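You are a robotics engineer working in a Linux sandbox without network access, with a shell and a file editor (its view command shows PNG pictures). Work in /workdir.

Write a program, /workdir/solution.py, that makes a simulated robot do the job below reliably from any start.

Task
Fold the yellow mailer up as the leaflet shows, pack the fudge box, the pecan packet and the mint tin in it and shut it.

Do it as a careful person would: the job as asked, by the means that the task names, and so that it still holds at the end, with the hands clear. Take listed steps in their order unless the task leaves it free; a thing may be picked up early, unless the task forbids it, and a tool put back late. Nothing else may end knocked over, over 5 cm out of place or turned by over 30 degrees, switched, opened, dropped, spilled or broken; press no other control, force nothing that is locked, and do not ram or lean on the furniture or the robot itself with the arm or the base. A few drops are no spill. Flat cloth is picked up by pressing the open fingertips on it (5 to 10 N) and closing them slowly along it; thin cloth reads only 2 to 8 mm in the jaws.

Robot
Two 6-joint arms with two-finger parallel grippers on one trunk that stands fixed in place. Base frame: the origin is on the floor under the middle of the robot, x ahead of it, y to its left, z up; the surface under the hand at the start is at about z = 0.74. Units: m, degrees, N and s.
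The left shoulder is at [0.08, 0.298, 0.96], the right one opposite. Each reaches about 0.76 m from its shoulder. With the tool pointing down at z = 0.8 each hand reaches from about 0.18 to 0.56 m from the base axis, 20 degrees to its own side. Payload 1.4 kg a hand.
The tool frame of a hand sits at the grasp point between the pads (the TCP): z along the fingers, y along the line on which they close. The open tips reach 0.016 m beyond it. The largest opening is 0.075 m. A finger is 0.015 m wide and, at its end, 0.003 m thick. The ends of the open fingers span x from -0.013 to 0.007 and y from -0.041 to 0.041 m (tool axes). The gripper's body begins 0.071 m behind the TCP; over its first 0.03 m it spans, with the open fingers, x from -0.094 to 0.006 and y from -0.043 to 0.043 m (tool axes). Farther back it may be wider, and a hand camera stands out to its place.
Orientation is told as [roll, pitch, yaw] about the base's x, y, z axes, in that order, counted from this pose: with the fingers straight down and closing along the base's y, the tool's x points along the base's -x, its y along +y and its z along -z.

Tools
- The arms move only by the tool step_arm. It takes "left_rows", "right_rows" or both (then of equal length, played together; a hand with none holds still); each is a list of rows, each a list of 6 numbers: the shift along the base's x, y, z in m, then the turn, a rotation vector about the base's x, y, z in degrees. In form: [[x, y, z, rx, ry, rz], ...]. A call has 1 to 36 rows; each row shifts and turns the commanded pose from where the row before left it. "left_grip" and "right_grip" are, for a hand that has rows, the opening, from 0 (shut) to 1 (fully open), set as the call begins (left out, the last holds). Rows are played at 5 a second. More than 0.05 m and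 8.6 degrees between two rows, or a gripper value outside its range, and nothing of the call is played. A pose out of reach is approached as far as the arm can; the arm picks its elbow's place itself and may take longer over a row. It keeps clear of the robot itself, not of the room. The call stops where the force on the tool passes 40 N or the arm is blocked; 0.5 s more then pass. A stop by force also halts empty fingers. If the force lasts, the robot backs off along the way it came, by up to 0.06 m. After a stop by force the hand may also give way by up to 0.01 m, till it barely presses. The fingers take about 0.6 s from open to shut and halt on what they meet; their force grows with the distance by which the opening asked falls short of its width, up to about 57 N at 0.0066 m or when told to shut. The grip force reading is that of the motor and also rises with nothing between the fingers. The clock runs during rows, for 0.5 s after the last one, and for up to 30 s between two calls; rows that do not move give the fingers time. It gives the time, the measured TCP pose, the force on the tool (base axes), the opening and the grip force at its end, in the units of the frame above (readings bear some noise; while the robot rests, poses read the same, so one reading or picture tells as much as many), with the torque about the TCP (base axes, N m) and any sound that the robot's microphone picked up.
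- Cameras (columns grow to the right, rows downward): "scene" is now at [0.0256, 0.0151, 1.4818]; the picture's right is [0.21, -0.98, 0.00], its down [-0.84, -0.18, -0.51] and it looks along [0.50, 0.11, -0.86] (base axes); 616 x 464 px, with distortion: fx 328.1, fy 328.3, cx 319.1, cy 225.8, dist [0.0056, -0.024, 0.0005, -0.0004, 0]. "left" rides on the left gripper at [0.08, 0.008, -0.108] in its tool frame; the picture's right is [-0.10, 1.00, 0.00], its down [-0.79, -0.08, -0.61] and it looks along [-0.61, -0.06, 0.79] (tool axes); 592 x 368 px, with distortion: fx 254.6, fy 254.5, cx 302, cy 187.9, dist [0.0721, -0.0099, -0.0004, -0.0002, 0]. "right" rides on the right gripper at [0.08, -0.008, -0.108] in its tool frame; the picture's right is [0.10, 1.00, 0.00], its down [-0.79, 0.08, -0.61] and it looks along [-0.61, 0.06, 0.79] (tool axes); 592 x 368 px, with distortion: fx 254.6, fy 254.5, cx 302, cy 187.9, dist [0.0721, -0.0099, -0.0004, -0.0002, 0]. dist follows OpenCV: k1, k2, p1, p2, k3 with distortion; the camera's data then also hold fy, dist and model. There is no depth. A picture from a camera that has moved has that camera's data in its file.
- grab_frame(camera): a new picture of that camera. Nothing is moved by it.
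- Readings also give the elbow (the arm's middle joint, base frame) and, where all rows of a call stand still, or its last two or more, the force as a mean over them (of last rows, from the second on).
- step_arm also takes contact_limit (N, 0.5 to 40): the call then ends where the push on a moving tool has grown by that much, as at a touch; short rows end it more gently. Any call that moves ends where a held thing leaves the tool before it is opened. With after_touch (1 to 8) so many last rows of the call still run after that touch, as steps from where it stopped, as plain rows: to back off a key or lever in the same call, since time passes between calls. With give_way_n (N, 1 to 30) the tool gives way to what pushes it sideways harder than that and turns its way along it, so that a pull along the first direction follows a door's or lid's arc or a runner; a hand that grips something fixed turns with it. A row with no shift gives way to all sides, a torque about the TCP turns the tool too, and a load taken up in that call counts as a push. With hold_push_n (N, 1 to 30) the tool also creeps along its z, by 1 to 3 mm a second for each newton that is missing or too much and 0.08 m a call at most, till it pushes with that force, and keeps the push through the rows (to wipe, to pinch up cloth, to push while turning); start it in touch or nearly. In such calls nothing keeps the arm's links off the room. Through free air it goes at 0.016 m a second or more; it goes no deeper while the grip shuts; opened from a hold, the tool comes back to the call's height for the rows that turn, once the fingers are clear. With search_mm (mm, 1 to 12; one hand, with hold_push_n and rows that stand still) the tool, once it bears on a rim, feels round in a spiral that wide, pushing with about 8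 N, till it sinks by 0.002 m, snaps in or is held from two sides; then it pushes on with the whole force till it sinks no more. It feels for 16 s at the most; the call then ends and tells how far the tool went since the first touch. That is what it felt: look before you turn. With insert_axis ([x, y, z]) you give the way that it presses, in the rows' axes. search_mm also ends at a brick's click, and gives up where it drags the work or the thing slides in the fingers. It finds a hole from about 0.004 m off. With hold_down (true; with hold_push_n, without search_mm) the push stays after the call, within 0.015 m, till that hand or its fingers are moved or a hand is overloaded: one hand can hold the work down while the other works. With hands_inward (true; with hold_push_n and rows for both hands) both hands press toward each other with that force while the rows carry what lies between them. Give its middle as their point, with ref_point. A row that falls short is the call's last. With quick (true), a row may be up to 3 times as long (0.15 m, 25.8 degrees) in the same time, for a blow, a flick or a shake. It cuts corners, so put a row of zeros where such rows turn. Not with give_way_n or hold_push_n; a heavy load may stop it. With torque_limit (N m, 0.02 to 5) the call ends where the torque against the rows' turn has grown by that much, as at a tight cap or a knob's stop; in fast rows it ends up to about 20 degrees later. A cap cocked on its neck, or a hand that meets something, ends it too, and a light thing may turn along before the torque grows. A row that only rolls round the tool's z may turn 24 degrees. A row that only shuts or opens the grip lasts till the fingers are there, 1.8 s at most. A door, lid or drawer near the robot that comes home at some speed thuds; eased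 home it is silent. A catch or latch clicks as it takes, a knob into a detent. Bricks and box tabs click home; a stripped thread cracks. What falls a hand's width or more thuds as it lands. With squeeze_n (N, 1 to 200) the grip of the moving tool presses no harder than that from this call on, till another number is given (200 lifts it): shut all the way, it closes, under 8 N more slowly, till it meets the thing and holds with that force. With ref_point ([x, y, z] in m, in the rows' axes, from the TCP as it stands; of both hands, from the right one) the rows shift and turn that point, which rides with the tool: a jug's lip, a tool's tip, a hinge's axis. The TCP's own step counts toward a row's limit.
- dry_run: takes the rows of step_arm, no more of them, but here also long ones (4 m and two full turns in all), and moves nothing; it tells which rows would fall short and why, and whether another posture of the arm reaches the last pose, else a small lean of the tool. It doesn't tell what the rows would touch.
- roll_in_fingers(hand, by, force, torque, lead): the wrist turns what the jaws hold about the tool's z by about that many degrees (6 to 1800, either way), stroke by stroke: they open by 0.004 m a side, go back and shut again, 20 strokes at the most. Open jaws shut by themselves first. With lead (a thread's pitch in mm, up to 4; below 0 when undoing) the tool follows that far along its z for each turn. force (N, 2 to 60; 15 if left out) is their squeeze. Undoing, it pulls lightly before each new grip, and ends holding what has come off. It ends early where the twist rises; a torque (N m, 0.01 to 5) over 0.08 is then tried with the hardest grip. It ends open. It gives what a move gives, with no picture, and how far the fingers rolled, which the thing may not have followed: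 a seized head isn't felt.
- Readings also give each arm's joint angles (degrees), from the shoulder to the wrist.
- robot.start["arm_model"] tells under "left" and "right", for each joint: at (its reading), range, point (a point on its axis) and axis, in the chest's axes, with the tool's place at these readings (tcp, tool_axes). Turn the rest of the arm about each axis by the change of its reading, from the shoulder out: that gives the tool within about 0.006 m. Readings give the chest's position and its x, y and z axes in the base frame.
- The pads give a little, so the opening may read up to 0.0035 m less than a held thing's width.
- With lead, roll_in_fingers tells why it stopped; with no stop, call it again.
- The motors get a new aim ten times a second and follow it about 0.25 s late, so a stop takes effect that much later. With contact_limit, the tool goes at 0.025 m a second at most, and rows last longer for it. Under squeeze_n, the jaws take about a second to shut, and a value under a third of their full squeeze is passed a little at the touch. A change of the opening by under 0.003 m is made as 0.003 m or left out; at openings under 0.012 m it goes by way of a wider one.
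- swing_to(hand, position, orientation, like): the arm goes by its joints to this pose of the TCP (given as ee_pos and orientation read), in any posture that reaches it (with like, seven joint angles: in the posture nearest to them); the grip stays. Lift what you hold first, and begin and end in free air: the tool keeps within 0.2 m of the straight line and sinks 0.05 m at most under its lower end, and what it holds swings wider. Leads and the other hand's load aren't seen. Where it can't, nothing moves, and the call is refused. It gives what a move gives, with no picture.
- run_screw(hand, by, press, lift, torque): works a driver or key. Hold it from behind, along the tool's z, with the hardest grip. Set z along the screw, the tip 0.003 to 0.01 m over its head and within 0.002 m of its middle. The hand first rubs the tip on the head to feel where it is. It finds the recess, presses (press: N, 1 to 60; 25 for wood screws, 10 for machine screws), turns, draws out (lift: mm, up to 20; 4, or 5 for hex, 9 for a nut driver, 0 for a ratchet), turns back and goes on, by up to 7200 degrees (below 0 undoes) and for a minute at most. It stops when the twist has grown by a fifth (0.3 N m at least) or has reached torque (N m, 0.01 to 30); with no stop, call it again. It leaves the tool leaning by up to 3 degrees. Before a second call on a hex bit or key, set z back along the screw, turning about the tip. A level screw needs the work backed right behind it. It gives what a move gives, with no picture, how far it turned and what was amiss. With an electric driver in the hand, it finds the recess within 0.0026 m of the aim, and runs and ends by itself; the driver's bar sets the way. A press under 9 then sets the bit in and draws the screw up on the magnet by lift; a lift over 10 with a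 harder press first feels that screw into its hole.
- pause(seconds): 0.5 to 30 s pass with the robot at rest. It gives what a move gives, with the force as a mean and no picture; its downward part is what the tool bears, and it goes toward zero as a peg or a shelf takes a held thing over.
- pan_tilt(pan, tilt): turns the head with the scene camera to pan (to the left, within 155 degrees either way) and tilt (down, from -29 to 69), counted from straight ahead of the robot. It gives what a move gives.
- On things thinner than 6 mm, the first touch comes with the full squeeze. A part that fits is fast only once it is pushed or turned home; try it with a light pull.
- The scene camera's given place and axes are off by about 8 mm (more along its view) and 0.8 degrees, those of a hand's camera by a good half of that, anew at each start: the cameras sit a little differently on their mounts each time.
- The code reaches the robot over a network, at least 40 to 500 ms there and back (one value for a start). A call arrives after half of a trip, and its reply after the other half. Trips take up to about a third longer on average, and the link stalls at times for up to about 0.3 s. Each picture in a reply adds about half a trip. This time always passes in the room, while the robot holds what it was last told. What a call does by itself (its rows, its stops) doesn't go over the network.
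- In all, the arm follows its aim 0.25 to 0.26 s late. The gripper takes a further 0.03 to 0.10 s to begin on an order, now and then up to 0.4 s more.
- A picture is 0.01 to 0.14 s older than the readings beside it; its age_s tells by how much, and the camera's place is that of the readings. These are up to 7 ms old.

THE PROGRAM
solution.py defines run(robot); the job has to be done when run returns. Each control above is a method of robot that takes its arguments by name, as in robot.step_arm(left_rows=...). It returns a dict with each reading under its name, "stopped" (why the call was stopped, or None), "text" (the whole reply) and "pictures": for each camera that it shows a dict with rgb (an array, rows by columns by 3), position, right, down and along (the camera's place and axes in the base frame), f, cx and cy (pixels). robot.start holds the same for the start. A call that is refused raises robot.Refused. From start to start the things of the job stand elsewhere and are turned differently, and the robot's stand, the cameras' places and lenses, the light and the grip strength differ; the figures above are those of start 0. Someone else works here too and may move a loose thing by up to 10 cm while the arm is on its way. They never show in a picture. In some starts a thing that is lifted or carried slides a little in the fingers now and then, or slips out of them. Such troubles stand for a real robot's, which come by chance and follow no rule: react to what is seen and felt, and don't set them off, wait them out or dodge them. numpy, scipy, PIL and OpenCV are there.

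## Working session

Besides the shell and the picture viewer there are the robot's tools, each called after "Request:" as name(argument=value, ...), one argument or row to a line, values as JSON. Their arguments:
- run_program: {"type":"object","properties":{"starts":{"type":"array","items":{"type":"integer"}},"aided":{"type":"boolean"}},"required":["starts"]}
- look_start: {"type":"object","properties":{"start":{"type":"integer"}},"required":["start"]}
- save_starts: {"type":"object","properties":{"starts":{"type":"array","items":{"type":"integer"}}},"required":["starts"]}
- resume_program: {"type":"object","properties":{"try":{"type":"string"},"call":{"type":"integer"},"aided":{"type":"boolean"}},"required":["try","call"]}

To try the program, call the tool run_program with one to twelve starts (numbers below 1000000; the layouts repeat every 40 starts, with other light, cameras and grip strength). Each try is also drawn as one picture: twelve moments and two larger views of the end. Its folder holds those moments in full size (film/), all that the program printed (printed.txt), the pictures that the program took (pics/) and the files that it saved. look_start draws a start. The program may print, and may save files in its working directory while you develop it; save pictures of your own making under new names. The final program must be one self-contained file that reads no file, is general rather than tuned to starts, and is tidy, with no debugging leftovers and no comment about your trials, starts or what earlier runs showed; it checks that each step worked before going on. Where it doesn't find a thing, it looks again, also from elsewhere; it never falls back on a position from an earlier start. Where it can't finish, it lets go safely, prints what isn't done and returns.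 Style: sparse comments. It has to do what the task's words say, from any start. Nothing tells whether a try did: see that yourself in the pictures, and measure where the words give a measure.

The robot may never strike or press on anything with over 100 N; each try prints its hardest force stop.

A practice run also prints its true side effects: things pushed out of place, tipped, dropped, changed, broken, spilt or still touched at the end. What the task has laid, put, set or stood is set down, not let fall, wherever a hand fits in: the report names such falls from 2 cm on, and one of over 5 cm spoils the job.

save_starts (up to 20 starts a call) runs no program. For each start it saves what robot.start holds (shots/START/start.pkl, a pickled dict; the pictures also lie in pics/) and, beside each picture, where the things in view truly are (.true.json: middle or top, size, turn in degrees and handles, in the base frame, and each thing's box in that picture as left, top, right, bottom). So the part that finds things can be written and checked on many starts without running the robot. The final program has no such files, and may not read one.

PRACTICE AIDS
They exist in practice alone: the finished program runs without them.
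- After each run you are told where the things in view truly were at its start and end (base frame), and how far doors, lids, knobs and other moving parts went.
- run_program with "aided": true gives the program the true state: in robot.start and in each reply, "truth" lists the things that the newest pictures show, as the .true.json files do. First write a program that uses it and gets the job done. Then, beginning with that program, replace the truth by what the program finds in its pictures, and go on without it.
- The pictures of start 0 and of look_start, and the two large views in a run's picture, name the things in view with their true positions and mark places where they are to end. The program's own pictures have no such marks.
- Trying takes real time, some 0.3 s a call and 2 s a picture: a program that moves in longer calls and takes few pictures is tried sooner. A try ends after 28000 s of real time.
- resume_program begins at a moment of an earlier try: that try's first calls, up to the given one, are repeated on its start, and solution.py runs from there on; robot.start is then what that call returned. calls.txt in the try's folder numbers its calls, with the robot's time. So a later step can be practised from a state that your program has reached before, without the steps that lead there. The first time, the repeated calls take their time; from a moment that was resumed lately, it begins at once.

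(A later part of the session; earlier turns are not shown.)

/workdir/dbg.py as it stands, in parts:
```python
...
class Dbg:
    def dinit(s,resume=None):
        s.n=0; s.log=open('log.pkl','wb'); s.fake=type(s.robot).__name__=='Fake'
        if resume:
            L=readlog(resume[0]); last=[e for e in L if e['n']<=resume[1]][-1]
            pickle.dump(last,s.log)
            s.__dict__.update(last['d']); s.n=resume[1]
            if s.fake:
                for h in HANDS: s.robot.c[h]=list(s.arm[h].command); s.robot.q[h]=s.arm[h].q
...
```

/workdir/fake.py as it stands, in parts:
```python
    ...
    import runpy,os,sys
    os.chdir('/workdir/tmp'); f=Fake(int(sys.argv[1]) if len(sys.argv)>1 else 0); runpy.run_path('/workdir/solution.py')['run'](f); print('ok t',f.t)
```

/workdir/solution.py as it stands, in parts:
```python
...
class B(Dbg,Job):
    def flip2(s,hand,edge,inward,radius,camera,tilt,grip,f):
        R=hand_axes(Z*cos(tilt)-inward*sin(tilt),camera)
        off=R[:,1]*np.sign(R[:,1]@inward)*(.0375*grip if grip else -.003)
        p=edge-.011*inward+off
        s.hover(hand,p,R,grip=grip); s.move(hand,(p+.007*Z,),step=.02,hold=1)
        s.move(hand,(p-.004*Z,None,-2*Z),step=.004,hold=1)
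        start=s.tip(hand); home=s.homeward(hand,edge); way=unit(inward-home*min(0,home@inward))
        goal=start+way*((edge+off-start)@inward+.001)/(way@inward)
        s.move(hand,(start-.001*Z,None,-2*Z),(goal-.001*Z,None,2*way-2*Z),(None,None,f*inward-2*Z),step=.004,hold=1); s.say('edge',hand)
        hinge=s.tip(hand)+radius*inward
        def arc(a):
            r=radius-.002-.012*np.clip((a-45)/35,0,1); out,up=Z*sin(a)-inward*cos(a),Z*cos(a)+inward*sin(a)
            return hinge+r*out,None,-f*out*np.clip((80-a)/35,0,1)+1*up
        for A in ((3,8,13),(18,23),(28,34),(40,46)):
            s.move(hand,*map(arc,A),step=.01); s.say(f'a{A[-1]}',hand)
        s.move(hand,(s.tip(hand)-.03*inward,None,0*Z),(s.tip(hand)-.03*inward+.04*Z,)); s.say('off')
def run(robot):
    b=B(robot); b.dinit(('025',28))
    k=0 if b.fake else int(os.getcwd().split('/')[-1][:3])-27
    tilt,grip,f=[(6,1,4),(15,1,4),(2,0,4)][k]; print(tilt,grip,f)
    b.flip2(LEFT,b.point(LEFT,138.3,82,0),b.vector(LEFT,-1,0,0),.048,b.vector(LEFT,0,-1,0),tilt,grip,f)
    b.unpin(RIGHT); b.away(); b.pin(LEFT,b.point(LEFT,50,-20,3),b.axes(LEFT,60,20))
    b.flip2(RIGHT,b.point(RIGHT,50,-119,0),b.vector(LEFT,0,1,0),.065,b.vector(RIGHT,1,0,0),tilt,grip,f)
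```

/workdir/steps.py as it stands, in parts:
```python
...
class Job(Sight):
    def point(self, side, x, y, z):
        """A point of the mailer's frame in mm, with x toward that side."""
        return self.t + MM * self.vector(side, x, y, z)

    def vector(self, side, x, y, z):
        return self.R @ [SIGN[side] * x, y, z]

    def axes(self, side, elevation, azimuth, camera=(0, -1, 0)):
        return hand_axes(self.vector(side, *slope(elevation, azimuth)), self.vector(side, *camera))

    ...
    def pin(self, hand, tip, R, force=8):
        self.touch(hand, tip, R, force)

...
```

Request:
resume_program(
  try="025_start0",
  call=28,
  aided=true,
)

```text
start 0: the program ran to its end; ended at 110 s after 23 calls; force stops 0; side effects: care box is still touched; picture: runs/028_start0/film.png
truly, at the start (base frame, m): yellow mailer middle [0.4, 0.108, 0.741], turned -89.0 degrees; fudge box middle [0.301, 0.407, 0.749], turned -158.0 degrees; yellow mailer inside top [0.404, 0.108, 0.743], turned -89.0 degrees; pecan packet middle [0.553, 0.327, 0.748], turned -106.0 degrees; mint tin middle [0.438, -0.321, 0.748], turned 178.0 degrees; yellow mailer right front ear middle [0.317, -0.007, 0.741], turned to -0.0 degrees (shut 90.0, open 0.0); yellow mailer left front ear middle [0.313, 0.22, 0.741], turned to -0.0 degrees (shut 90.0, open 0.0); yellow mailer right outer wall middle [0.402, -0.018, 0.741], turned to -0.0 degrees (shut 90.0, open 0.0); yellow mailer front wall middle [0.314, 0.106, 0.741], turned to 0.0 degrees (shut 90.0, open 0.0); yellow mailer right wall top middle [0.403, -0.054, 0.741], turned to 0.0 degrees (shut 90.0, open 0.0); yellow mailer left wall top middle [0.398, 0.27, 0.741], turned to 0.0 degrees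 (shut 90.0, open 0.0); yellow mailer right inner wall middle [0.403, -0.089, 0.741], turned to 0.0 degrees (shut 90.0, open 0.0); yellow mailer left inner wall middle [0.397, 0.305, 0.741], turned to 0.0 degrees (shut 90.0, open 0.0); yellow mailer left outer wall middle [0.398, 0.234, 0.741], turned to -0.0 degrees (shut 90.0, open 0.0); yellow mailer left back ear middle [0.483, 0.223, 0.741], turned to 0.0 degrees (shut 90.0, open 0.0); yellow mailer right back ear middle [0.487, -0.004, 0.741], turned to 0.0 degrees (shut 90.0, open 0.0)
truly, at the end (base frame, m): yellow mailer middle [0.402, 0.108, 0.741], turned -89.0 degrees; fudge box middle [0.301, 0.407, 0.749], turned -158.0 degrees; yellow mailer inside top [0.406, 0.108, 0.743], turned -89.0 degrees; pecan packet middle [0.553, 0.327, 0.748], turned -106.0 degrees; yellow mailer left outer wall middle [0.398, 0.234, 0.741], turned to 0.0 degrees (shut 90.0, open 0.0); yellow mailer left front ear middle [0.314, 0.22, 0.742], turned to 0.0 degrees (shut 90.0, open 0.0); yellow mailer front wall middle [0.315, 0.106, 0.742], turned to 0.9 degrees (shut 90.0, open 0.0); yellow mailer left wall top middle [0.398, 0.27, 0.742], turned to -0.0 degrees (shut 90.0, open 0.0); yellow mailer right front ear middle [0.319, -0.008, 0.742], turned to 0.0 degrees (shut 90.0, open 0.0); yellow mailer left back ear middle [0.484, 0.224, 0.745], turned to 8.8 degrees (shut 90.0, open 0.0); yellow mailer back wall middle [0.488, 0.11, 0.742], turned to -0.0 degrees (shut 90.0, open 0.0); yellow mailer left inner wall middle [0.397, 0.305, 0.742], turned to -0.0 degrees (shut 90.0, open 0.0); yellow mailer right outer wall middle [0.405, -0.018, 0.742], turned to 0.0 degrees (shut 90.0, open 0.0); yellow mailer right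 wall top middle [0.406, -0.054, 0.742], turned to -0.0 degrees (shut 90.0, open 0.0); yellow mailer right inner wall middle [0.407, -0.089, 0.742], turned to -0.0 degrees (shut 90.0, open 0.0); yellow mailer right back ear middle [0.49, -0.003, 0.742], turned to 0.1 degrees (shut 90.0, open 0.0)
truly, parts that move: yellow mailer right front ear turns from 90 (shut) to 0 (open) degrees: -0 at the start, -0 to -0 on the way, 0 at the end; yellow mailer left front ear turns from 90 (shut) to 0 (open) degrees: -0 at the start, -0 to -0 on the way, 0 at the end; yellow mailer right outer wall turns from 90 (shut) to 0 (open) degrees: -0 at the start, -0 to -0 on the way, 0 at the end; yellow mailer front wall turns from 90 (shut) to 0 (open) degrees: 0 at the start, 0 to 0.9 on the way, 0.9 at the end; yellow mailer right wall top turns from 90 (shut) to 0 (open) degrees: 0 at the start, 0 to 0 on the way, -0 at the end; yellow mailer left wall top turns from 90 (shut) to 0 (open) degrees: 0 at the start, 0 to 0 on the way, -0 at the end; yellow mailer right inner wall turns from 90 (shut) to 0 (open) degrees: 0 at the start, 0 to 0 on the way, -0 at the end; yellow mailer left inner wall turns from 90 (shut) to 0 (open) degrees: 0 at the start, 0 to 0 on the way, -0 at the end
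15 1 4
[32] edge l[-102 79 14] e[1 -2 -2] F[-4 3 3]  | M[0.401, 0.108, 0.742] y-89 t0 
[33] a13 l[-102 79 21] e[3 0 4] F[-4 0 -2]  | M[0.401, 0.108, 0.742] y-89 t0 lbe=6 
[34] a23 l[-101 79 26] e[4 0 7] F[-6 1 -2]  | M[0.401, 0.108, 0.742] y-89 t0 lbe=12 
[35] a34 l[-99 79 31] e[7 0 9] F[-6 1 -2]  | M[0.401, 0.108, 0.742] y-89 t0 lbe=18 
[36] a46 l[-96 79 39] e[10 0 9] F[-6 1 1]  | M[0.401, 0.108, 0.742] y-89 t0 lbe=29 
[37] off  | M[0.401, 0.108, 0.742] y-89 t0 lbe=9 
[42] touch l[-50 -28 5] e[0 8 -6] F[-2 0 13]  | M[0.401, 0.108, 0.741] y-89 t0 lbe=9 
[46] edge r[60 -81 14] e[7 -1 -1] F[-3 -2 0]  | M[0.401, 0.108, 0.741] y-89 t0 lbe=9 
[47] a13 r[54 -56 33] e[6 -21 -5] F[-1 0 -1]  | M[0.402, 0.108, 0.741] y-89 t0 lbe=9 
[48] a23 r[57 -54 38] e[3 -20 1] F[0 -1 0]  | M[0.402, 0.108, 0.741] y-89 t0 lbe=9 
[49] a34 r[59 -50 46] e[1 -19 4] F[0 0 -1]  | M[0.402, 0.108, 0.741] y-89 t0 lbe=9 
[50] a46 r[60 -44 54] e[0 -16 5] F[1 -1 -1]  | M[0.402, 0.108, 0.741] y-89 t0 lbe=9 
[51] off  | M[0.402, 0.108, 0.741] y-89 t0 lbe=9
```

Request:
resume_program(
  try="025_start0",
  call=28,
  aided=true,
)

```text
start 0: the program ran to its end; ended at 109 s after 23 calls; force stops 0; side effects: care box is still touched; picture: runs/029_start0/film.png
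truly, at the start (base frame, m): yellow mailer middle [0.4, 0.108, 0.741], turned -89.0 degrees; fudge box middle [0.301, 0.407, 0.749], turned -158.0 degrees; yellow mailer inside top [0.404, 0.108, 0.743], turned -89.0 degrees; pecan packet middle [0.553, 0.327, 0.748], turned -106.0 degrees; mint tin middle [0.438, -0.321, 0.748], turned 178.0 degrees; yellow mailer right front ear middle [0.317, -0.007, 0.741], turned to -0.0 degrees (shut 90.0, open 0.0); yellow mailer left front ear middle [0.313, 0.22, 0.741], turned to -0.0 degrees (shut 90.0, open 0.0); yellow mailer right outer wall middle [0.402, -0.018, 0.741], turned to -0.0 degrees (shut 90.0, open 0.0); yellow mailer front wall middle [0.314, 0.106, 0.741], turned to 0.0 degrees (shut 90.0, open 0.0); yellow mailer right wall top middle [0.403, -0.054, 0.741], turned to 0.0 degrees (shut 90.0, open 0.0); yellow mailer left wall top middle [0.398, 0.27, 0.741], turned to 0.0 degrees (shut 90.0, open 0.0); yellow mailer right inner wall middle [0.403, -0.089, 0.741], turned to 0.0 degrees (shut 90.0, open 0.0); yellow mailer left inner wall middle [0.397, 0.305, 0.741], turned to 0.0 degrees (shut 90.0, open 0.0); yellow mailer left outer wall middle [0.398, 0.234, 0.741], turned to -0.0 degrees (shut 90.0, open 0.0); yellow mailer left back ear middle [0.483, 0.223, 0.741], turned to 0.0 degrees (shut 90.0, open 0.0); yellow mailer right back ear middle [0.487, -0.004, 0.741], turned to 0.0 degrees (shut 90.0, open 0.0)
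truly, at the end (base frame, m): yellow mailer middle [0.406, 0.108, 0.741], turned -86.0 degrees; fudge box middle [0.301, 0.407, 0.749], turned -158.0 degrees; yellow mailer inside top [0.41, 0.109, 0.743], turned -86.0 degrees; pecan packet middle [0.553, 0.327, 0.748], turned -106.0 degrees; yellow mailer left outer wall middle [0.398, 0.234, 0.742], turned to 0.0 degrees (shut 90.0, open 0.0); yellow mailer left front ear middle [0.314, 0.217, 0.742], turned to 0.0 degrees (shut 90.0, open 0.0); yellow mailer front wall middle [0.32, 0.103, 0.742], turned to 1.2 degrees (shut 90.0, open 0.0); yellow mailer left wall top middle [0.395, 0.27, 0.742], turned to -0.0 degrees (shut 90.0, open 0.0); yellow mailer right front ear middle [0.328, -0.011, 0.742], turned to 0.0 degrees (shut 90.0, open 0.0); yellow mailer left back ear middle [0.483, 0.227, 0.745], turned to 8.9 degrees (shut 90.0, open 0.0); yellow mailer back wall middle [0.492, 0.114, 0.742], turned to 0.0 degrees (shut 90.0, open 0.0); yellow mailer left inner wall middle [0.393, 0.305, 0.742], turned to -0.0 degrees (shut 90.0, open 0.0); yellow mailer right outer wall middle [0.413, -0.017, 0.742], turned to 0.1 degrees (shut 90.0, open 0.0); yellow mailer right wall top middle [0.416, -0.053, 0.742], turned to -0.0 degrees (shut 90.0, open 0.0); yellow mailer right inner wall middle [0.418, -0.088, 0.742], turned to -0.0 degrees (shut 90.0, open 0.0); yellow mailer left lid wing middle [0.57, 0.225, 0.742], turned to 0.0 degrees (shut 90.0, open 0.0)
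truly, parts that move: yellow mailer right front ear turns from 90 (shut) to 0 (open) degrees: -0 at the start, -0 to -0 on the way, 0 at the end; yellow mailer left front ear turns from 90 (shut) to 0 (open) degrees: -0 at the start, -0 to -0 on the way, 0 at the end; yellow mailer right outer wall turns from 90 (shut) to 0 (open) degrees: -0 at the start, -0 to 0.1 on the way, 0.1 at the end; yellow mailer front wall turns from 90 (shut) to 0 (open) degrees: 0 at the start, 0 to 1.2 on the way, 1.2 at the end; yellow mailer right wall top turns from 90 (shut) to 0 (open) degrees: 0 at the start, 0 to 0 on the way, -0 at the end; yellow mailer left wall top turns from 90 (shut) to 0 (open) degrees: 0 at the start, 0 to 0 on the way, -0 at the end; yellow mailer right inner wall turns from 90 (shut) to 0 (open) degrees: 0 at the start, 0 to 0 on the way, -0 at the end; yellow mailer left inner wall turns from 90 (shut) to 0 (open) degrees: 0 at the start, 0 to 0 on the way, -0 at the end
2 0 4
[32] edge l[-141 80 5] e[1 -1 -2] F[-5 2 2]  | M[0.401, 0.108, 0.742] y-89 t0 
[33] a13 l[-141 80 11] e[3 0 4] F[-4 1 -1]  | M[0.401, 0.108, 0.742] y-89 t0 lbe=6 
[34] a23 l[-140 80 16] e[4 0 7] F[-4 2 -1]  | M[0.401, 0.108, 0.742] y-89 t0 lbe=12 
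[35] a34 l[-138 80 21] e[7 0 9] F[-5 1 0]  | M[0.401, 0.108, 0.742] y-89 t0 lbe=18 
[36] a46 l[-134 81 30] e[9 0 8] F[-4 0 0]  | M[0.401, 0.108, 0.742] y-89 t0 lbe=29 
[37] off  | M[0.401, 0.108, 0.742] y-89 t0 lbe=9 
[42] touch l[-50 -27 5] e[0 7 -6] F[-3 0 13]  | M[0.401, 0.108, 0.741] y-89 t0 lbe=9 
[46] edge r[59 -118 4] e[0 -3 -1] F[-1 -4 2]  | M[0.401, 0.108, 0.741] y-89 t0 lbe=9 
[47] a13 r[60 -97 16] e[-1 -18 2] F[0 0 -2]  | M[0.406, 0.108, 0.741] y-86 t0 F=1 lbe=9 
[48] a23 r[57 -86 25] e[1 -25 3] F[-1 -1 -1]  | M[0.406, 0.108, 0.741] y-86 t0 F=1 lbe=9 
[49] a34 r[58 -81 35] e[1 -24 4] F[-1 -1 -1]  | M[0.406, 0.108, 0.741] y-86 t0 F=1 lbe=9 
[50] a46 r[59 -75 43] e[0 -22 5] F[1 -1 1]  | M[0.406, 0.108, 0.741] y-86 t0 F=1 lbe=9 
[51] off  | M[0.406, 0.108, 0.741] y-86 t0 F=1 lbe=9
```

```bash
cd /workdir && python3 - <<'E'
s=open('solution.py').read()
a=s.index("def run")
s=s[:a]+'''def run(robot):
    b=B(robot); b.dinit(('029',39))
    k=0 if b.fake else int(os.getcwd().split('/')[-1][:3])-30
    tilt,grip,f=[(8,1,8),(2,0,8)][k]; print(tilt,grip,f)
    b.pin(LEFT,b.point(RIGHT,45,45,3),b.axes(LEFT,55,0),12)
    b.flip2(RIGHT,b.point(RIGHT,45,-119,0),b.vector(LEFT,0,1,0),.065,b.vector(RIGHT,1,0,0),tilt,grip,f)
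'''
s=s.replace("for A in ((3,8,13),(18,23),(28,34),(40,46)):","for A in ((2,4),(7,),(10,),(13,),(16,),(19,23),(28,34),(40,46),(52,60)):")
open('solution.py','w').write(s)
E
python3 fake.py | tail -1; cat runs/029_start0/calls.txt | sed -n 36,42p
```

```text
ok t 26.699999999999992
36 79.6 s step_arm
37 81.0 s step_arm
38 83.0 s step_arm
39 87.8 s step_arm
40 90.5 s step_arm
41 91.7 s step_arm
42 93.5 s step_arm
```

Request:
resume_program(
  try="029_start0",
  call=39,
  aided=true,
)

```text
start 0: the program ran to its end; ended at 116 s after 17 calls; force stops 0; side effects: care box is still touched; picture: runs/030_start0/film.png
truly, at the start (base frame, m): yellow mailer middle [0.4, 0.108, 0.741], turned -89.0 degrees; fudge box middle [0.301, 0.407, 0.749], turned -158.0 degrees; yellow mailer inside top [0.404, 0.108, 0.743], turned -89.0 degrees; pecan packet middle [0.553, 0.327, 0.748], turned -106.0 degrees; mint tin middle [0.438, -0.321, 0.748], turned 178.0 degrees; yellow mailer right front ear middle [0.317, -0.007, 0.741], turned to -0.0 degrees (shut 90.0, open 0.0); yellow mailer left front ear middle [0.313, 0.22, 0.741], turned to -0.0 degrees (shut 90.0, open 0.0); yellow mailer right outer wall middle [0.402, -0.018, 0.741], turned to -0.0 degrees (shut 90.0, open 0.0); yellow mailer front wall middle [0.314, 0.106, 0.741], turned to 0.0 degrees (shut 90.0, open 0.0); yellow mailer right wall top middle [0.403, -0.054, 0.741], turned to 0.0 degrees (shut 90.0, open 0.0); yellow mailer left wall top middle [0.398, 0.27, 0.741], turned to 0.0 degrees (shut 90.0, open 0.0); yellow mailer right inner wall middle [0.403, -0.089, 0.741], turned to 0.0 degrees (shut 90.0, open 0.0); yellow mailer left inner wall middle [0.397,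 0.305, 0.741], turned to 0.0 degrees (shut 90.0, open 0.0); yellow mailer left outer wall middle [0.398, 0.234, 0.741], turned to -0.0 degrees (shut 90.0, open 0.0); yellow mailer left back ear middle [0.483, 0.223, 0.741], turned to 0.0 degrees (shut 90.0, open 0.0); yellow mailer right back ear middle [0.487, -0.004, 0.741], turned to 0.0 degrees (shut 90.0, open 0.0)
truly, at the end (base frame, m): yellow mailer middle [0.401, 0.108, 0.741], turned -89.0 degrees; fudge box middle [0.301, 0.407, 0.749], turned -158.0 degrees; yellow mailer inside top [0.405, 0.108, 0.743], turned -89.0 degrees; pecan packet middle [0.553, 0.327, 0.748], turned -106.0 degrees; mint tin middle [0.438, -0.321, 0.748], turned 178.0 degrees; yellow mailer back wall middle [0.488, 0.11, 0.741], turned to 0.0 degrees (shut 90.0, open 0.0); yellow mailer front wall middle [0.315, 0.106, 0.742], turned to -0.0 degrees (shut 90.0, open 0.0); yellow mailer right back ear middle [0.488, -0.004, 0.742], turned to 0.0 degrees (shut 90.0, open 0.0); yellow mailer right front ear middle [0.318, -0.007, 0.742], turned to 0.0 degrees (shut 90.0, open 0.0); yellow mailer right outer wall middle [0.404, -0.018, 0.742], turned to 0.0 degrees (shut 90.0, open 0.0); yellow mailer right wall top middle [0.404, -0.054, 0.742], turned to -0.0 degrees (shut 90.0, open 0.0); yellow mailer lid middle [0.573, 0.111, 0.742], turned to -0.0 degrees (shut 90.0, open 0.0); yellow mailer right lid wing middle [0.575, 0.005, 0.742], turned to 0.0 degrees (shut 90.0, open 0.0); yellow mailer left back ear middle [0.484, 0.223, 0.745], turned to 8.9 degrees (shut 90.0, open 0.0); yellow mailer left outer wall middle [0.399, 0.234, 0.742], turned to 0.0 degrees (shut 90.0, open 0.0); yellow mailer right inner wall middle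 [0.405, -0.089, 0.742], turned to -0.0 degrees (shut 90.0, open 0.0)
truly, parts that move: yellow mailer right front ear turns from 90 (shut) to 0 (open) degrees: -0 at the start, -0 to -0 on the way, 0 at the end; yellow mailer left front ear turns from 90 (shut) to 0 (open) degrees: -0 at the start, -0 to -0 on the way, 0 at the end; yellow mailer right outer wall turns from 90 (shut) to 0 (open) degrees: -0 at the start, -0 to -0 on the way, 0 at the end; yellow mailer front wall turns from 90 (shut) to 0 (open) degrees: 0 at the start, 0 to 0 on the way, -0 at the end; yellow mailer right wall top turns from 90 (shut) to 0 (open) degrees: 0 at the start, 0 to 0 on the way, -0 at the end; yellow mailer left wall top turns from 90 (shut) to 0 (open) degrees: 0 at the start, 0 to 0 on the way, -0 at the end; yellow mailer right inner wall turns from 90 (shut) to 0 (open) degrees: 0 at the start, 0 to 0 on the way, -0 at the end; yellow mailer left inner wall turns from 90 (shut) to 0 (open) degrees: 0 at the start, 0 to 0 on the way, -0 at the end
8 1 8
[42] touch l[44 41 4] e[1 4 -5] F[-3 0 17]  | M[0.401, 0.108, 0.741] y-89 t0 lbe=9 
  <46> right hand out of reach, approached as far as the arm can: row 12 (row 12: the arm would meet the other arm; short by 0.01 m and 2.0 degrees)
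[46] edge r[45 -69 44] e[-13 -12 -14] F[5 -5 4]  | M[0.401, 0.108, 0.741] y-89 t0 lbe=9 
  <47> right hand out of reach, approached as far as the arm can: row 1 (row 1: the arm would meet the other arm; short by 0.019 m and 1.0 degrees)
[47] a4 r[45 -69 44] e[0 2 4] F[6 -5 5]  | M[0.401, 0.108, 0.741] y-89 t0 lbe=9 
  <48> right hand out of reach, approached as far as the arm can: row 1 (row 1: the arm would meet the other arm; short by 0.004 m and 0.0 degrees)
[48] a7 r[45 -69 44] e[0 2 8] F[6 -6 5]  | M[0.401, 0.108, 0.741] y-89 t0 lbe=9 
[49] a10 r[45 -69 44] e[0 3 11] F[5 -6 6]  | M[0.401, 0.108, 0.741] y-89 t0 lbe=9 
[50] a13 r[45 -69 44] e[0 3 14] F[6 -6 6]  | M[0.401, 0.108, 0.741] y-89 t0 lbe=9 
[51] a16 r[45 -69 44] e[0 4 18] F[5 -6 5]  | M[0.401, 0.108, 0.741] y-89 t0 lbe=9 
[52] a23 r[45 -69 44] e[0 6 25] F[5 -6 6]  | M[0.401, 0.108, 0.741] y-89 t0 lbe=9 
  <53> right hand out of reach, approached as far as the arm can: row 2 (row 2: the arm would meet the other arm; short by 0.01 m and 2.0 degrees)
[53] a34 r[45 -69 44] e[0 12 35] F[7 -7 6]  | M[0.401, 0.108, 0.741] y-89 t0 lbe=9 
[54] a46 r[45 -69 44] e[0 21 45] F[7 -9 6]  | M[0.401, 0.108, 0.741] y-89 t0 lbe=9 
  <55> right hand out of reach, approached as far as the arm can: row 2 (row 2: the arm would meet the other arm; short by 0.003 m and 2.0 degrees)
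[55] a60 r[46 -69 44] e[0 36 50] F[7 -7 7]  | M[0.401, 0.108, 0.741] y-89 t0 lbe=9 
[56] off  | M[0.401, 0.108, 0.741] y-89 t0 lbe=9
```

Request:
resume_program(
  try="029_start0",
  call=39,
  aided=true,
)

```text
start 0: the program ran to its end; ended at 116 s after 17 calls; force stops 0; side effects: care box is still touched; picture: runs/031_start0/film.png
truly, at the start (base frame, m): yellow mailer middle [0.4, 0.108, 0.741], turned -89.0 degrees; fudge box middle [0.301, 0.407, 0.749], turned -158.0 degrees; yellow mailer inside top [0.404, 0.108, 0.743], turned -89.0 degrees; pecan packet middle [0.553, 0.327, 0.748], turned -106.0 degrees; mint tin middle [0.438, -0.321, 0.748], turned 178.0 degrees; yellow mailer right front ear middle [0.317, -0.007, 0.741], turned to -0.0 degrees (shut 90.0, open 0.0); yellow mailer left front ear middle [0.313, 0.22, 0.741], turned to -0.0 degrees (shut 90.0, open 0.0); yellow mailer right outer wall middle [0.402, -0.018, 0.741], turned to -0.0 degrees (shut 90.0, open 0.0); yellow mailer front wall middle [0.314, 0.106, 0.741], turned to 0.0 degrees (shut 90.0, open 0.0); yellow mailer right wall top middle [0.403, -0.054, 0.741], turned to 0.0 degrees (shut 90.0, open 0.0); yellow mailer left wall top middle [0.398, 0.27, 0.741], turned to 0.0 degrees (shut 90.0, open 0.0); yellow mailer right inner wall middle [0.403, -0.089, 0.741], turned to 0.0 degrees (shut 90.0, open 0.0); yellow mailer left inner wall middle [0.397, 0.305, 0.741], turned to 0.0 degrees (shut 90.0, open 0.0); yellow mailer left outer wall middle [0.398, 0.234, 0.741], turned to -0.0 degrees (shut 90.0, open 0.0); yellow mailer left back ear middle [0.483, 0.223, 0.741], turned to 0.0 degrees (shut 90.0, open 0.0); yellow mailer right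 back ear middle [0.487, -0.004, 0.741], turned to 0.0 degrees (shut 90.0, open 0.0)
truly, at the end (base frame, m): yellow mailer middle [0.41, 0.107, 0.741], turned -88.0 degrees; yellow mailer inside top [0.414, 0.107, 0.743], turned -88.0 degrees; pecan packet middle [0.553, 0.327, 0.748], turned -106.0 degrees; mint tin middle [0.438, -0.321, 0.748], turned 178.0 degrees; yellow mailer back wall middle [0.497, 0.11, 0.742], turned to 0.1 degrees (shut 90.0, open 0.0); yellow mailer front wall middle [0.324, 0.105, 0.742], turned to 0.7 degrees (shut 90.0, open 0.0); yellow mailer right back ear middle [0.499, -0.004, 0.742], turned to 0.3 degrees (shut 90.0, open 0.0); yellow mailer right outer wall middle [0.414, -0.019, 0.742], turned to 0.3 degrees (shut 90.0, open 0.0); yellow mailer right front ear middle [0.329, -0.009, 0.742], turned to 0.0 degrees (shut 90.0, open 0.0); yellow mailer lid middle [0.582, 0.112, 0.742], turned to -0.1 degrees (shut 90.0, open 0.0); yellow mailer right lid wing middle [0.585, 0.006, 0.742], turned to 0.0 degrees (shut 90.0, open 0.0); yellow mailer left back ear middle [0.492, 0.223, 0.745], turned to 8.9 degrees (shut 90.0, open 0.0); yellow mailer left outer wall middle [0.406, 0.233, 0.742], turned to 0.1 degrees (shut 90.0, open 0.0); yellow mailer left front ear middle [0.322, 0.218, 0.742], turned to 0.1 degrees (shut 90.0, open 0.0); yellow mailer left lid wing middle [0.578, 0.218, 0.742], turned to 0.0 degrees (shut 90.0, open 0.0); yellow mailer left wall top middle [0.405, 0.269, 0.742], turned to -0.0 degrees (shut 90.0, open 0.0)
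truly, parts that move: yellow mailer right front ear turns from 90 (shut) to 0 (open) degrees: -0 at the start, -0 to -0 on the way, 0 at the end; yellow mailer left front ear turns from 90 (shut) to 0 (open) degrees: -0 at the start, -0 to 0.1 on the way, 0.1 at the end; yellow mailer right outer wall turns from 90 (shut) to 0 (open) degrees: -0 at the start, -0 to 0.6 on the way, 0.3 at the end; yellow mailer front wall turns from 90 (shut) to 0 (open) degrees: 0 at the start, 0 to 0.7 on the way, 0.7 at the end; yellow mailer right wall top turns from 90 (shut) to 0 (open) degrees: 0 at the start, 0 to 0 on the way, -0 at the end; yellow mailer left wall top turns from 90 (shut) to 0 (open) degrees: 0 at the start, 0 to 0 on the way, -0 at the end; yellow mailer right inner wall turns from 90 (shut) to 0 (open) degrees: 0 at the start, 0 to 0 on the way, -0 at the end; yellow mailer left inner wall turns from 90 (shut) to 0 (open) degrees: 0 at the start, 0 to 0 on the way, -0 at the end
2 0 8
[42] touch l[44 41 4] e[1 4 -5] F[-3 0 17]  | M[0.401, 0.108, 0.741] y-89 t0 lbe=9 
[46] edge r[50 -114 4] e[5 -7 -2] F[-1 -6 1]  | M[0.404, 0.108, 0.741] y-89 t0 lbe=9 
[47] a4 r[44 -78 19] e[6 -35 -10] F[0 -4 -2]  | M[0.41, 0.107, 0.741] y-88 t0 lbe=9 
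[48] a7 r[46 -74 20] e[4 -38 -8] F[-1 -2 -3]  | M[0.41, 0.107, 0.741] y-88 t0 lbe=9 
[49] a10 r[46 -74 20] e[4 -37 -5] F[-1 -2 -2]  | M[0.41, 0.107, 0.741] y-88 t0 lbe=9 
[50] a13 r[46 -74 21] e[4 -37 -2] F[-1 -3 -3]  | M[0.41, 0.107, 0.741] y-88 t0 lbe=9 
[51] a16 r[46 -74 21] e[4 -36 1] F[-2 -2 -3]  | M[0.41, 0.107, 0.741] y-88 t0 lbe=9 
[52] a23 r[47 -74 22] e[3 -34 7] F[-1 -3 -3]  | M[0.41, 0.107, 0.741] y-88 t0 lbe=9 
[53] a34 r[48 -74 23] e[2 -28 16] F[-1 -3 -3]  | M[0.41, 0.107, 0.741] y-88 t0 lbe=9 
  <54> right hand out of reach, approached as far as the arm can: row 1 (row 1: the arm would meet the other arm; short by 0.004 m and 1.0 degrees)
[54] a46 r[49 -74 23] e[1 -19 26] F[0 -2 -2]  | M[0.41, 0.107, 0.741] y-88 t0 lbe=9 
  <55> right hand out of reach, approached as far as the arm can: row 1 (row 1: the arm would meet the other arm; short by 0.003 m and 2.0 degrees)
[55] a60 r[50 -74 23] e[0 -5 31] F[0 -2 -3]  | M[0.41, 0.107, 0.741] y-88 t0 lbe=9 
[56] off  | M[0.41, 0.107, 0.741] y-88 t0 lbe=9
```

```bash
cd /workdir; ls; wc -l core.py see.py sight.py steps.py dbg.py solution.py fake.py; cat core.py
```

```text
__pycache__
core.py
dbg.py
dev.py
dev2.py
fake.py
geo.py
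kin.py
model.py
mont.py
old
pics
runs
see.py
shots
sight.py
solution.py
start0
steps.py
tmp
vis0.py
  201 core.py
  197 see.py
  116 sight.py
   84 steps.py
   45 dbg.py
   26 solution.py
   27 fake.py
  696 total
import re

import cv2
import numpy as np
from scipy.spatial.transform import Rotation

LEFT, RIGHT = 'left', 'right'
HANDS = (LEFT, RIGHT)
OTHER = {LEFT: RIGHT, RIGHT: LEFT}
SIGN = {LEFT: -1, RIGHT: 1}
X, Y, Z = np.eye(3)
DOWN = np.diag([-1., 1., -1.])
TIP = np.array([-.002, 0, .016])
JOINTS = [0, 1, 3, 4, 5, 6]
FRICTION = np.radians([.28, 1.05, .82, .7, .7, .75])
STIFFNESS = np.array([80, 80, 80, 10, 10, 10.])


class Trouble(Exception):
    pass


class OutOfReach(Trouble):
    pass


def cos(deg):
    return np.cos(np.radians(deg))


def sin(deg):
    return np.sin(np.radians(deg))


def wrap(deg, period=360):
    return (deg + period / 2) % period - period / 2


def unit(v):
    return np.asarray(v, float) / np.linalg.norm(v)


def rotation(v):
    return cv2.Rodrigues(np.asarray(v, float))[0]


def turn(axis, deg):
    return rotation(np.radians(deg) * np.asarray(axis, float))


def rotvec(R):
    v = np.array([R[2, 1] - R[1, 2], R[0, 2] - R[2, 0], R[1, 0] - R[0, 1]]) / 2
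    s = np.linalg.norm(v)
    return v if s < 1e-9 else v * np.arctan2(s, (np.trace(R) - 1) / 2) / s


class Chain:
    """An arm's kinematics; error holds its joints' offsets and the shift and turn of its shoulder."""

    def __init__(self, start, name, error=np.zeros(12)):
        model = start['arm_model'][name]
        chest = np.array(start['chest axes']).T
        C, shoulder = rotation(error[9:]) @ chest, np.array(model['point'][0])
        origin = start['chest position'] + chest @ shoulder + error[6:9]
        self.q0 = np.radians(np.array(model['at'])[JOINTS]) - error[:6]
        self.low, self.high = np.radians(np.array(model['range'])[JOINTS]).T
        self.points = (np.array(model['point'])[JOINTS] - shoulder) @ C.T + origin
        self.axes = [unit(C @ a) for a in np.array(model['axis'])[JOINTS]]
        self.R0 = Rotation.from_matrix(C @ np.array(model['tool_axes']).T).as_matrix()
        self.tip0 = C @ (model['tcp'] - shoulder) + origin + self.R0 @ TIP

    def forward(self, q):
        R, t, axes, points = np.eye(3), np.zeros(3), [], []
        for axis, point, angle in zip(self.axes, self.points, q - self.q0):
            axes.append(R @ axis)
            points.append(R @ point + t)
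            R = R @ rotation(axis * angle)
            t = points[-1] - R @ point
        tip = R @ self.tip0 + t
        return tip, R @ self.R0, np.array(axes), np.cross(axes, tip - points)

    def solve(self, tip, R, q, slack=0.):
        for _ in range(50):
            p, Rq, axes, levers = self.forward(q)
            error = np.r_[tip - p, .2 * rotvec(R @ Rq.T)]
            if error @ error < 1e-10:
                break
            J = np.hstack([levers, .2 * axes])
            dq = np.linalg.solve(J @ J.T + 1e-5 * np.eye(6), J @ error)
            q = np.clip(q + dq * min(1, .4 / np.abs(dq).max()), self.low - slack, self.high + slack)
        return q, np.linalg.norm(error)


class Arm:
    """One arm as its motors read and as it really stands, and the aim that it was last given."""

    def __init__(self, start, name):
        self.name = name
        self.read = self.real = Chain(start, name)
        self.command = self.pose(start)
        self.q, self.drag, self.force = self.joints(start), np.zeros(6), np.zeros(3)

    def pose(self, reply):
        R = Rotation.from_euler('xyz', reply[self.name + '_orientation'], degrees=True).as_matrix() @ DOWN
        return np.array(reply[self.name + '_ee_pos']), R

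    def joints(self, reply):
        p, R = self.pose(reply)
        return self.read.solve(p + R @ TIP, R, np.radians(np.array(reply[self.name + '_joint angles'])[JOINTS]), .1)[0]

    def place(self, q=None):
        return self.real.forward(self.q if q is None else q)[:2]

    def posture(self, tip, R):
        for seed in (self.q, np.radians([0, 40, 80, 40, 90, 0]), np.radians([0, 40, 60, 40, 90 + 40 * SIGN[self.name], 0])):
            q, error = self.real.solve(tip, R, seed)
            if error < 5e-4:
                return q
        raise OutOfReach(f'the {self.name} hand cannot reach {np.round(tip, 3)}')

    def aim(self, q, drag, force):
        """The TCP command that holds posture q against the joints' friction and pushes with this force."""
        q = q + FRICTION * drag + self.real.forward(q)[3] @ force / STIFFNESS
        tip, R = self.read.forward(np.clip(q, self.read.low + .002, self.read.high - .002))[:2]
        return tip - R @ TIP, R


class Body:
    """Moves the fingertips along waypoints (tip, axes, force); None keeps what was."""

    def __init__(self, robot):
        self.robot = robot
        self.reply = robot.start
        self.arm = {h: Arm(robot.start, h) for h in HANDS}

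    def call(self, name, **args):
        reply = getattr(self.robot, name)(**args)
        self.reply = {**self.reply, **reply}
        return self.reply

    def felt(self, hand):
        arm = self.arm[hand]
        return arm.place(arm.joints(self.reply))

    def tip(self, hand):
        return self.felt(hand)[0]

    def trace(self, hand, waypoints, step):
        arm = self.arm[hand]
        q, (tip, R), force, track = arm.q, arm.place(), arm.force, []
        for waypoint in waypoints:
            goal = [old if new is None else np.array(new, float) for new, old in zip(list(waypoint) + [None] * 2, (tip, R, force))]
            swing = rotvec(goal[1] @ R.T)
            n = int(max(np.linalg.norm(goal[0] - tip) / step, np.linalg.norm(swing) / .1, np.linalg.norm(goal[2] - force) / 3) - .01) + 1
            for u in np.arange(1, n + 1) / n:
                q, error = arm.real.solve(tip + u * (goal[0] - tip), rotation(u * swing) @ R, q)
                if error > 1e-3:
                    raise OutOfReach(f'the {hand} hand cannot reach {np.round(goal[0], 3)}')
                track.append((q, force + u * (goal[2] - force)))
            tip, R, force = goal
        return track

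    def move(self, hand, *waypoints, step=.03, hold=0, **options):
        return self.play({hand: self.trace(hand, waypoints, step)}, hold, **{(f'{hand}_grip' if k == 'grip' else k): v for k, v in options.items()})

    def swing(self, hand, tip, R):
        """The way to a pose by the joints, as a track."""
        arm = self.arm[hand]
        goal = arm.posture(tip, R)
        start, R0 = arm.place()
        n = int(max(np.abs(goal - arm.q).max() / .13, np.linalg.norm(tip - start) / .04, np.linalg.norm(rotvec(R @ R0.T)) / .12)) + 1
        return [(arm.q + (goal - arm.q) * k / n, np.zeros(3)) for k in range(1, n + 1)]

    def play(self, tracks, hold=0, **options):
        length = max(map(len, tracks.values())) + hold
        states = {h: [(self.arm[h].q, self.arm[h].drag, self.arm[h].force, self.arm[h].command)] for h in tracks}
        for i in range(length):
            new = {}
            for h, track in tracks.items():
                q, force = track[min(i, len(track) - 1)]
                last = states[h][-1]
                drag = np.clip(last[1] + (q - last[0]) / np.radians(.15), -1, 1)
                p, R = self.arm[h].aim(q, drag, force)
                new[h] = q, drag, force, p - last[3][0], rotvec(R @ last[3][1].T)
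            parts = int(max(max(np.linalg.norm(s[3]) / .049, np.linalg.norm(s[4]) / .146) for s in new.values())) + 1
            for h, (q, drag, force, shift, swing) in new.items():
                for _ in range(parts):
                    p, R = states[h][-1][3]
                    states[h].append((q, drag, force, (p + shift / parts, rotation(swing / parts) @ R)))
        count = len(next(iter(states.values()))) - 1
        for first in range(0, count, 36):
            last = min(first + 36, count)
            for h, track in states.items():
                poses = [s[3] for s in track[first:last + 1]]
                options[h + '_rows'] = [np.r_[b[0] - a[0], np.degrees(rotvec(b[1] @ a[1].T))].tolist() for a, b in zip(poses, poses[1:])]
                arm = self.arm[h]
                arm.q, arm.drag, arm.force, arm.command = track[last]
            self.call('step_arm', **options)
            if self.reply['stopped']:
                raise Trouble(self.reply['stopped'])
        return self.reply
```

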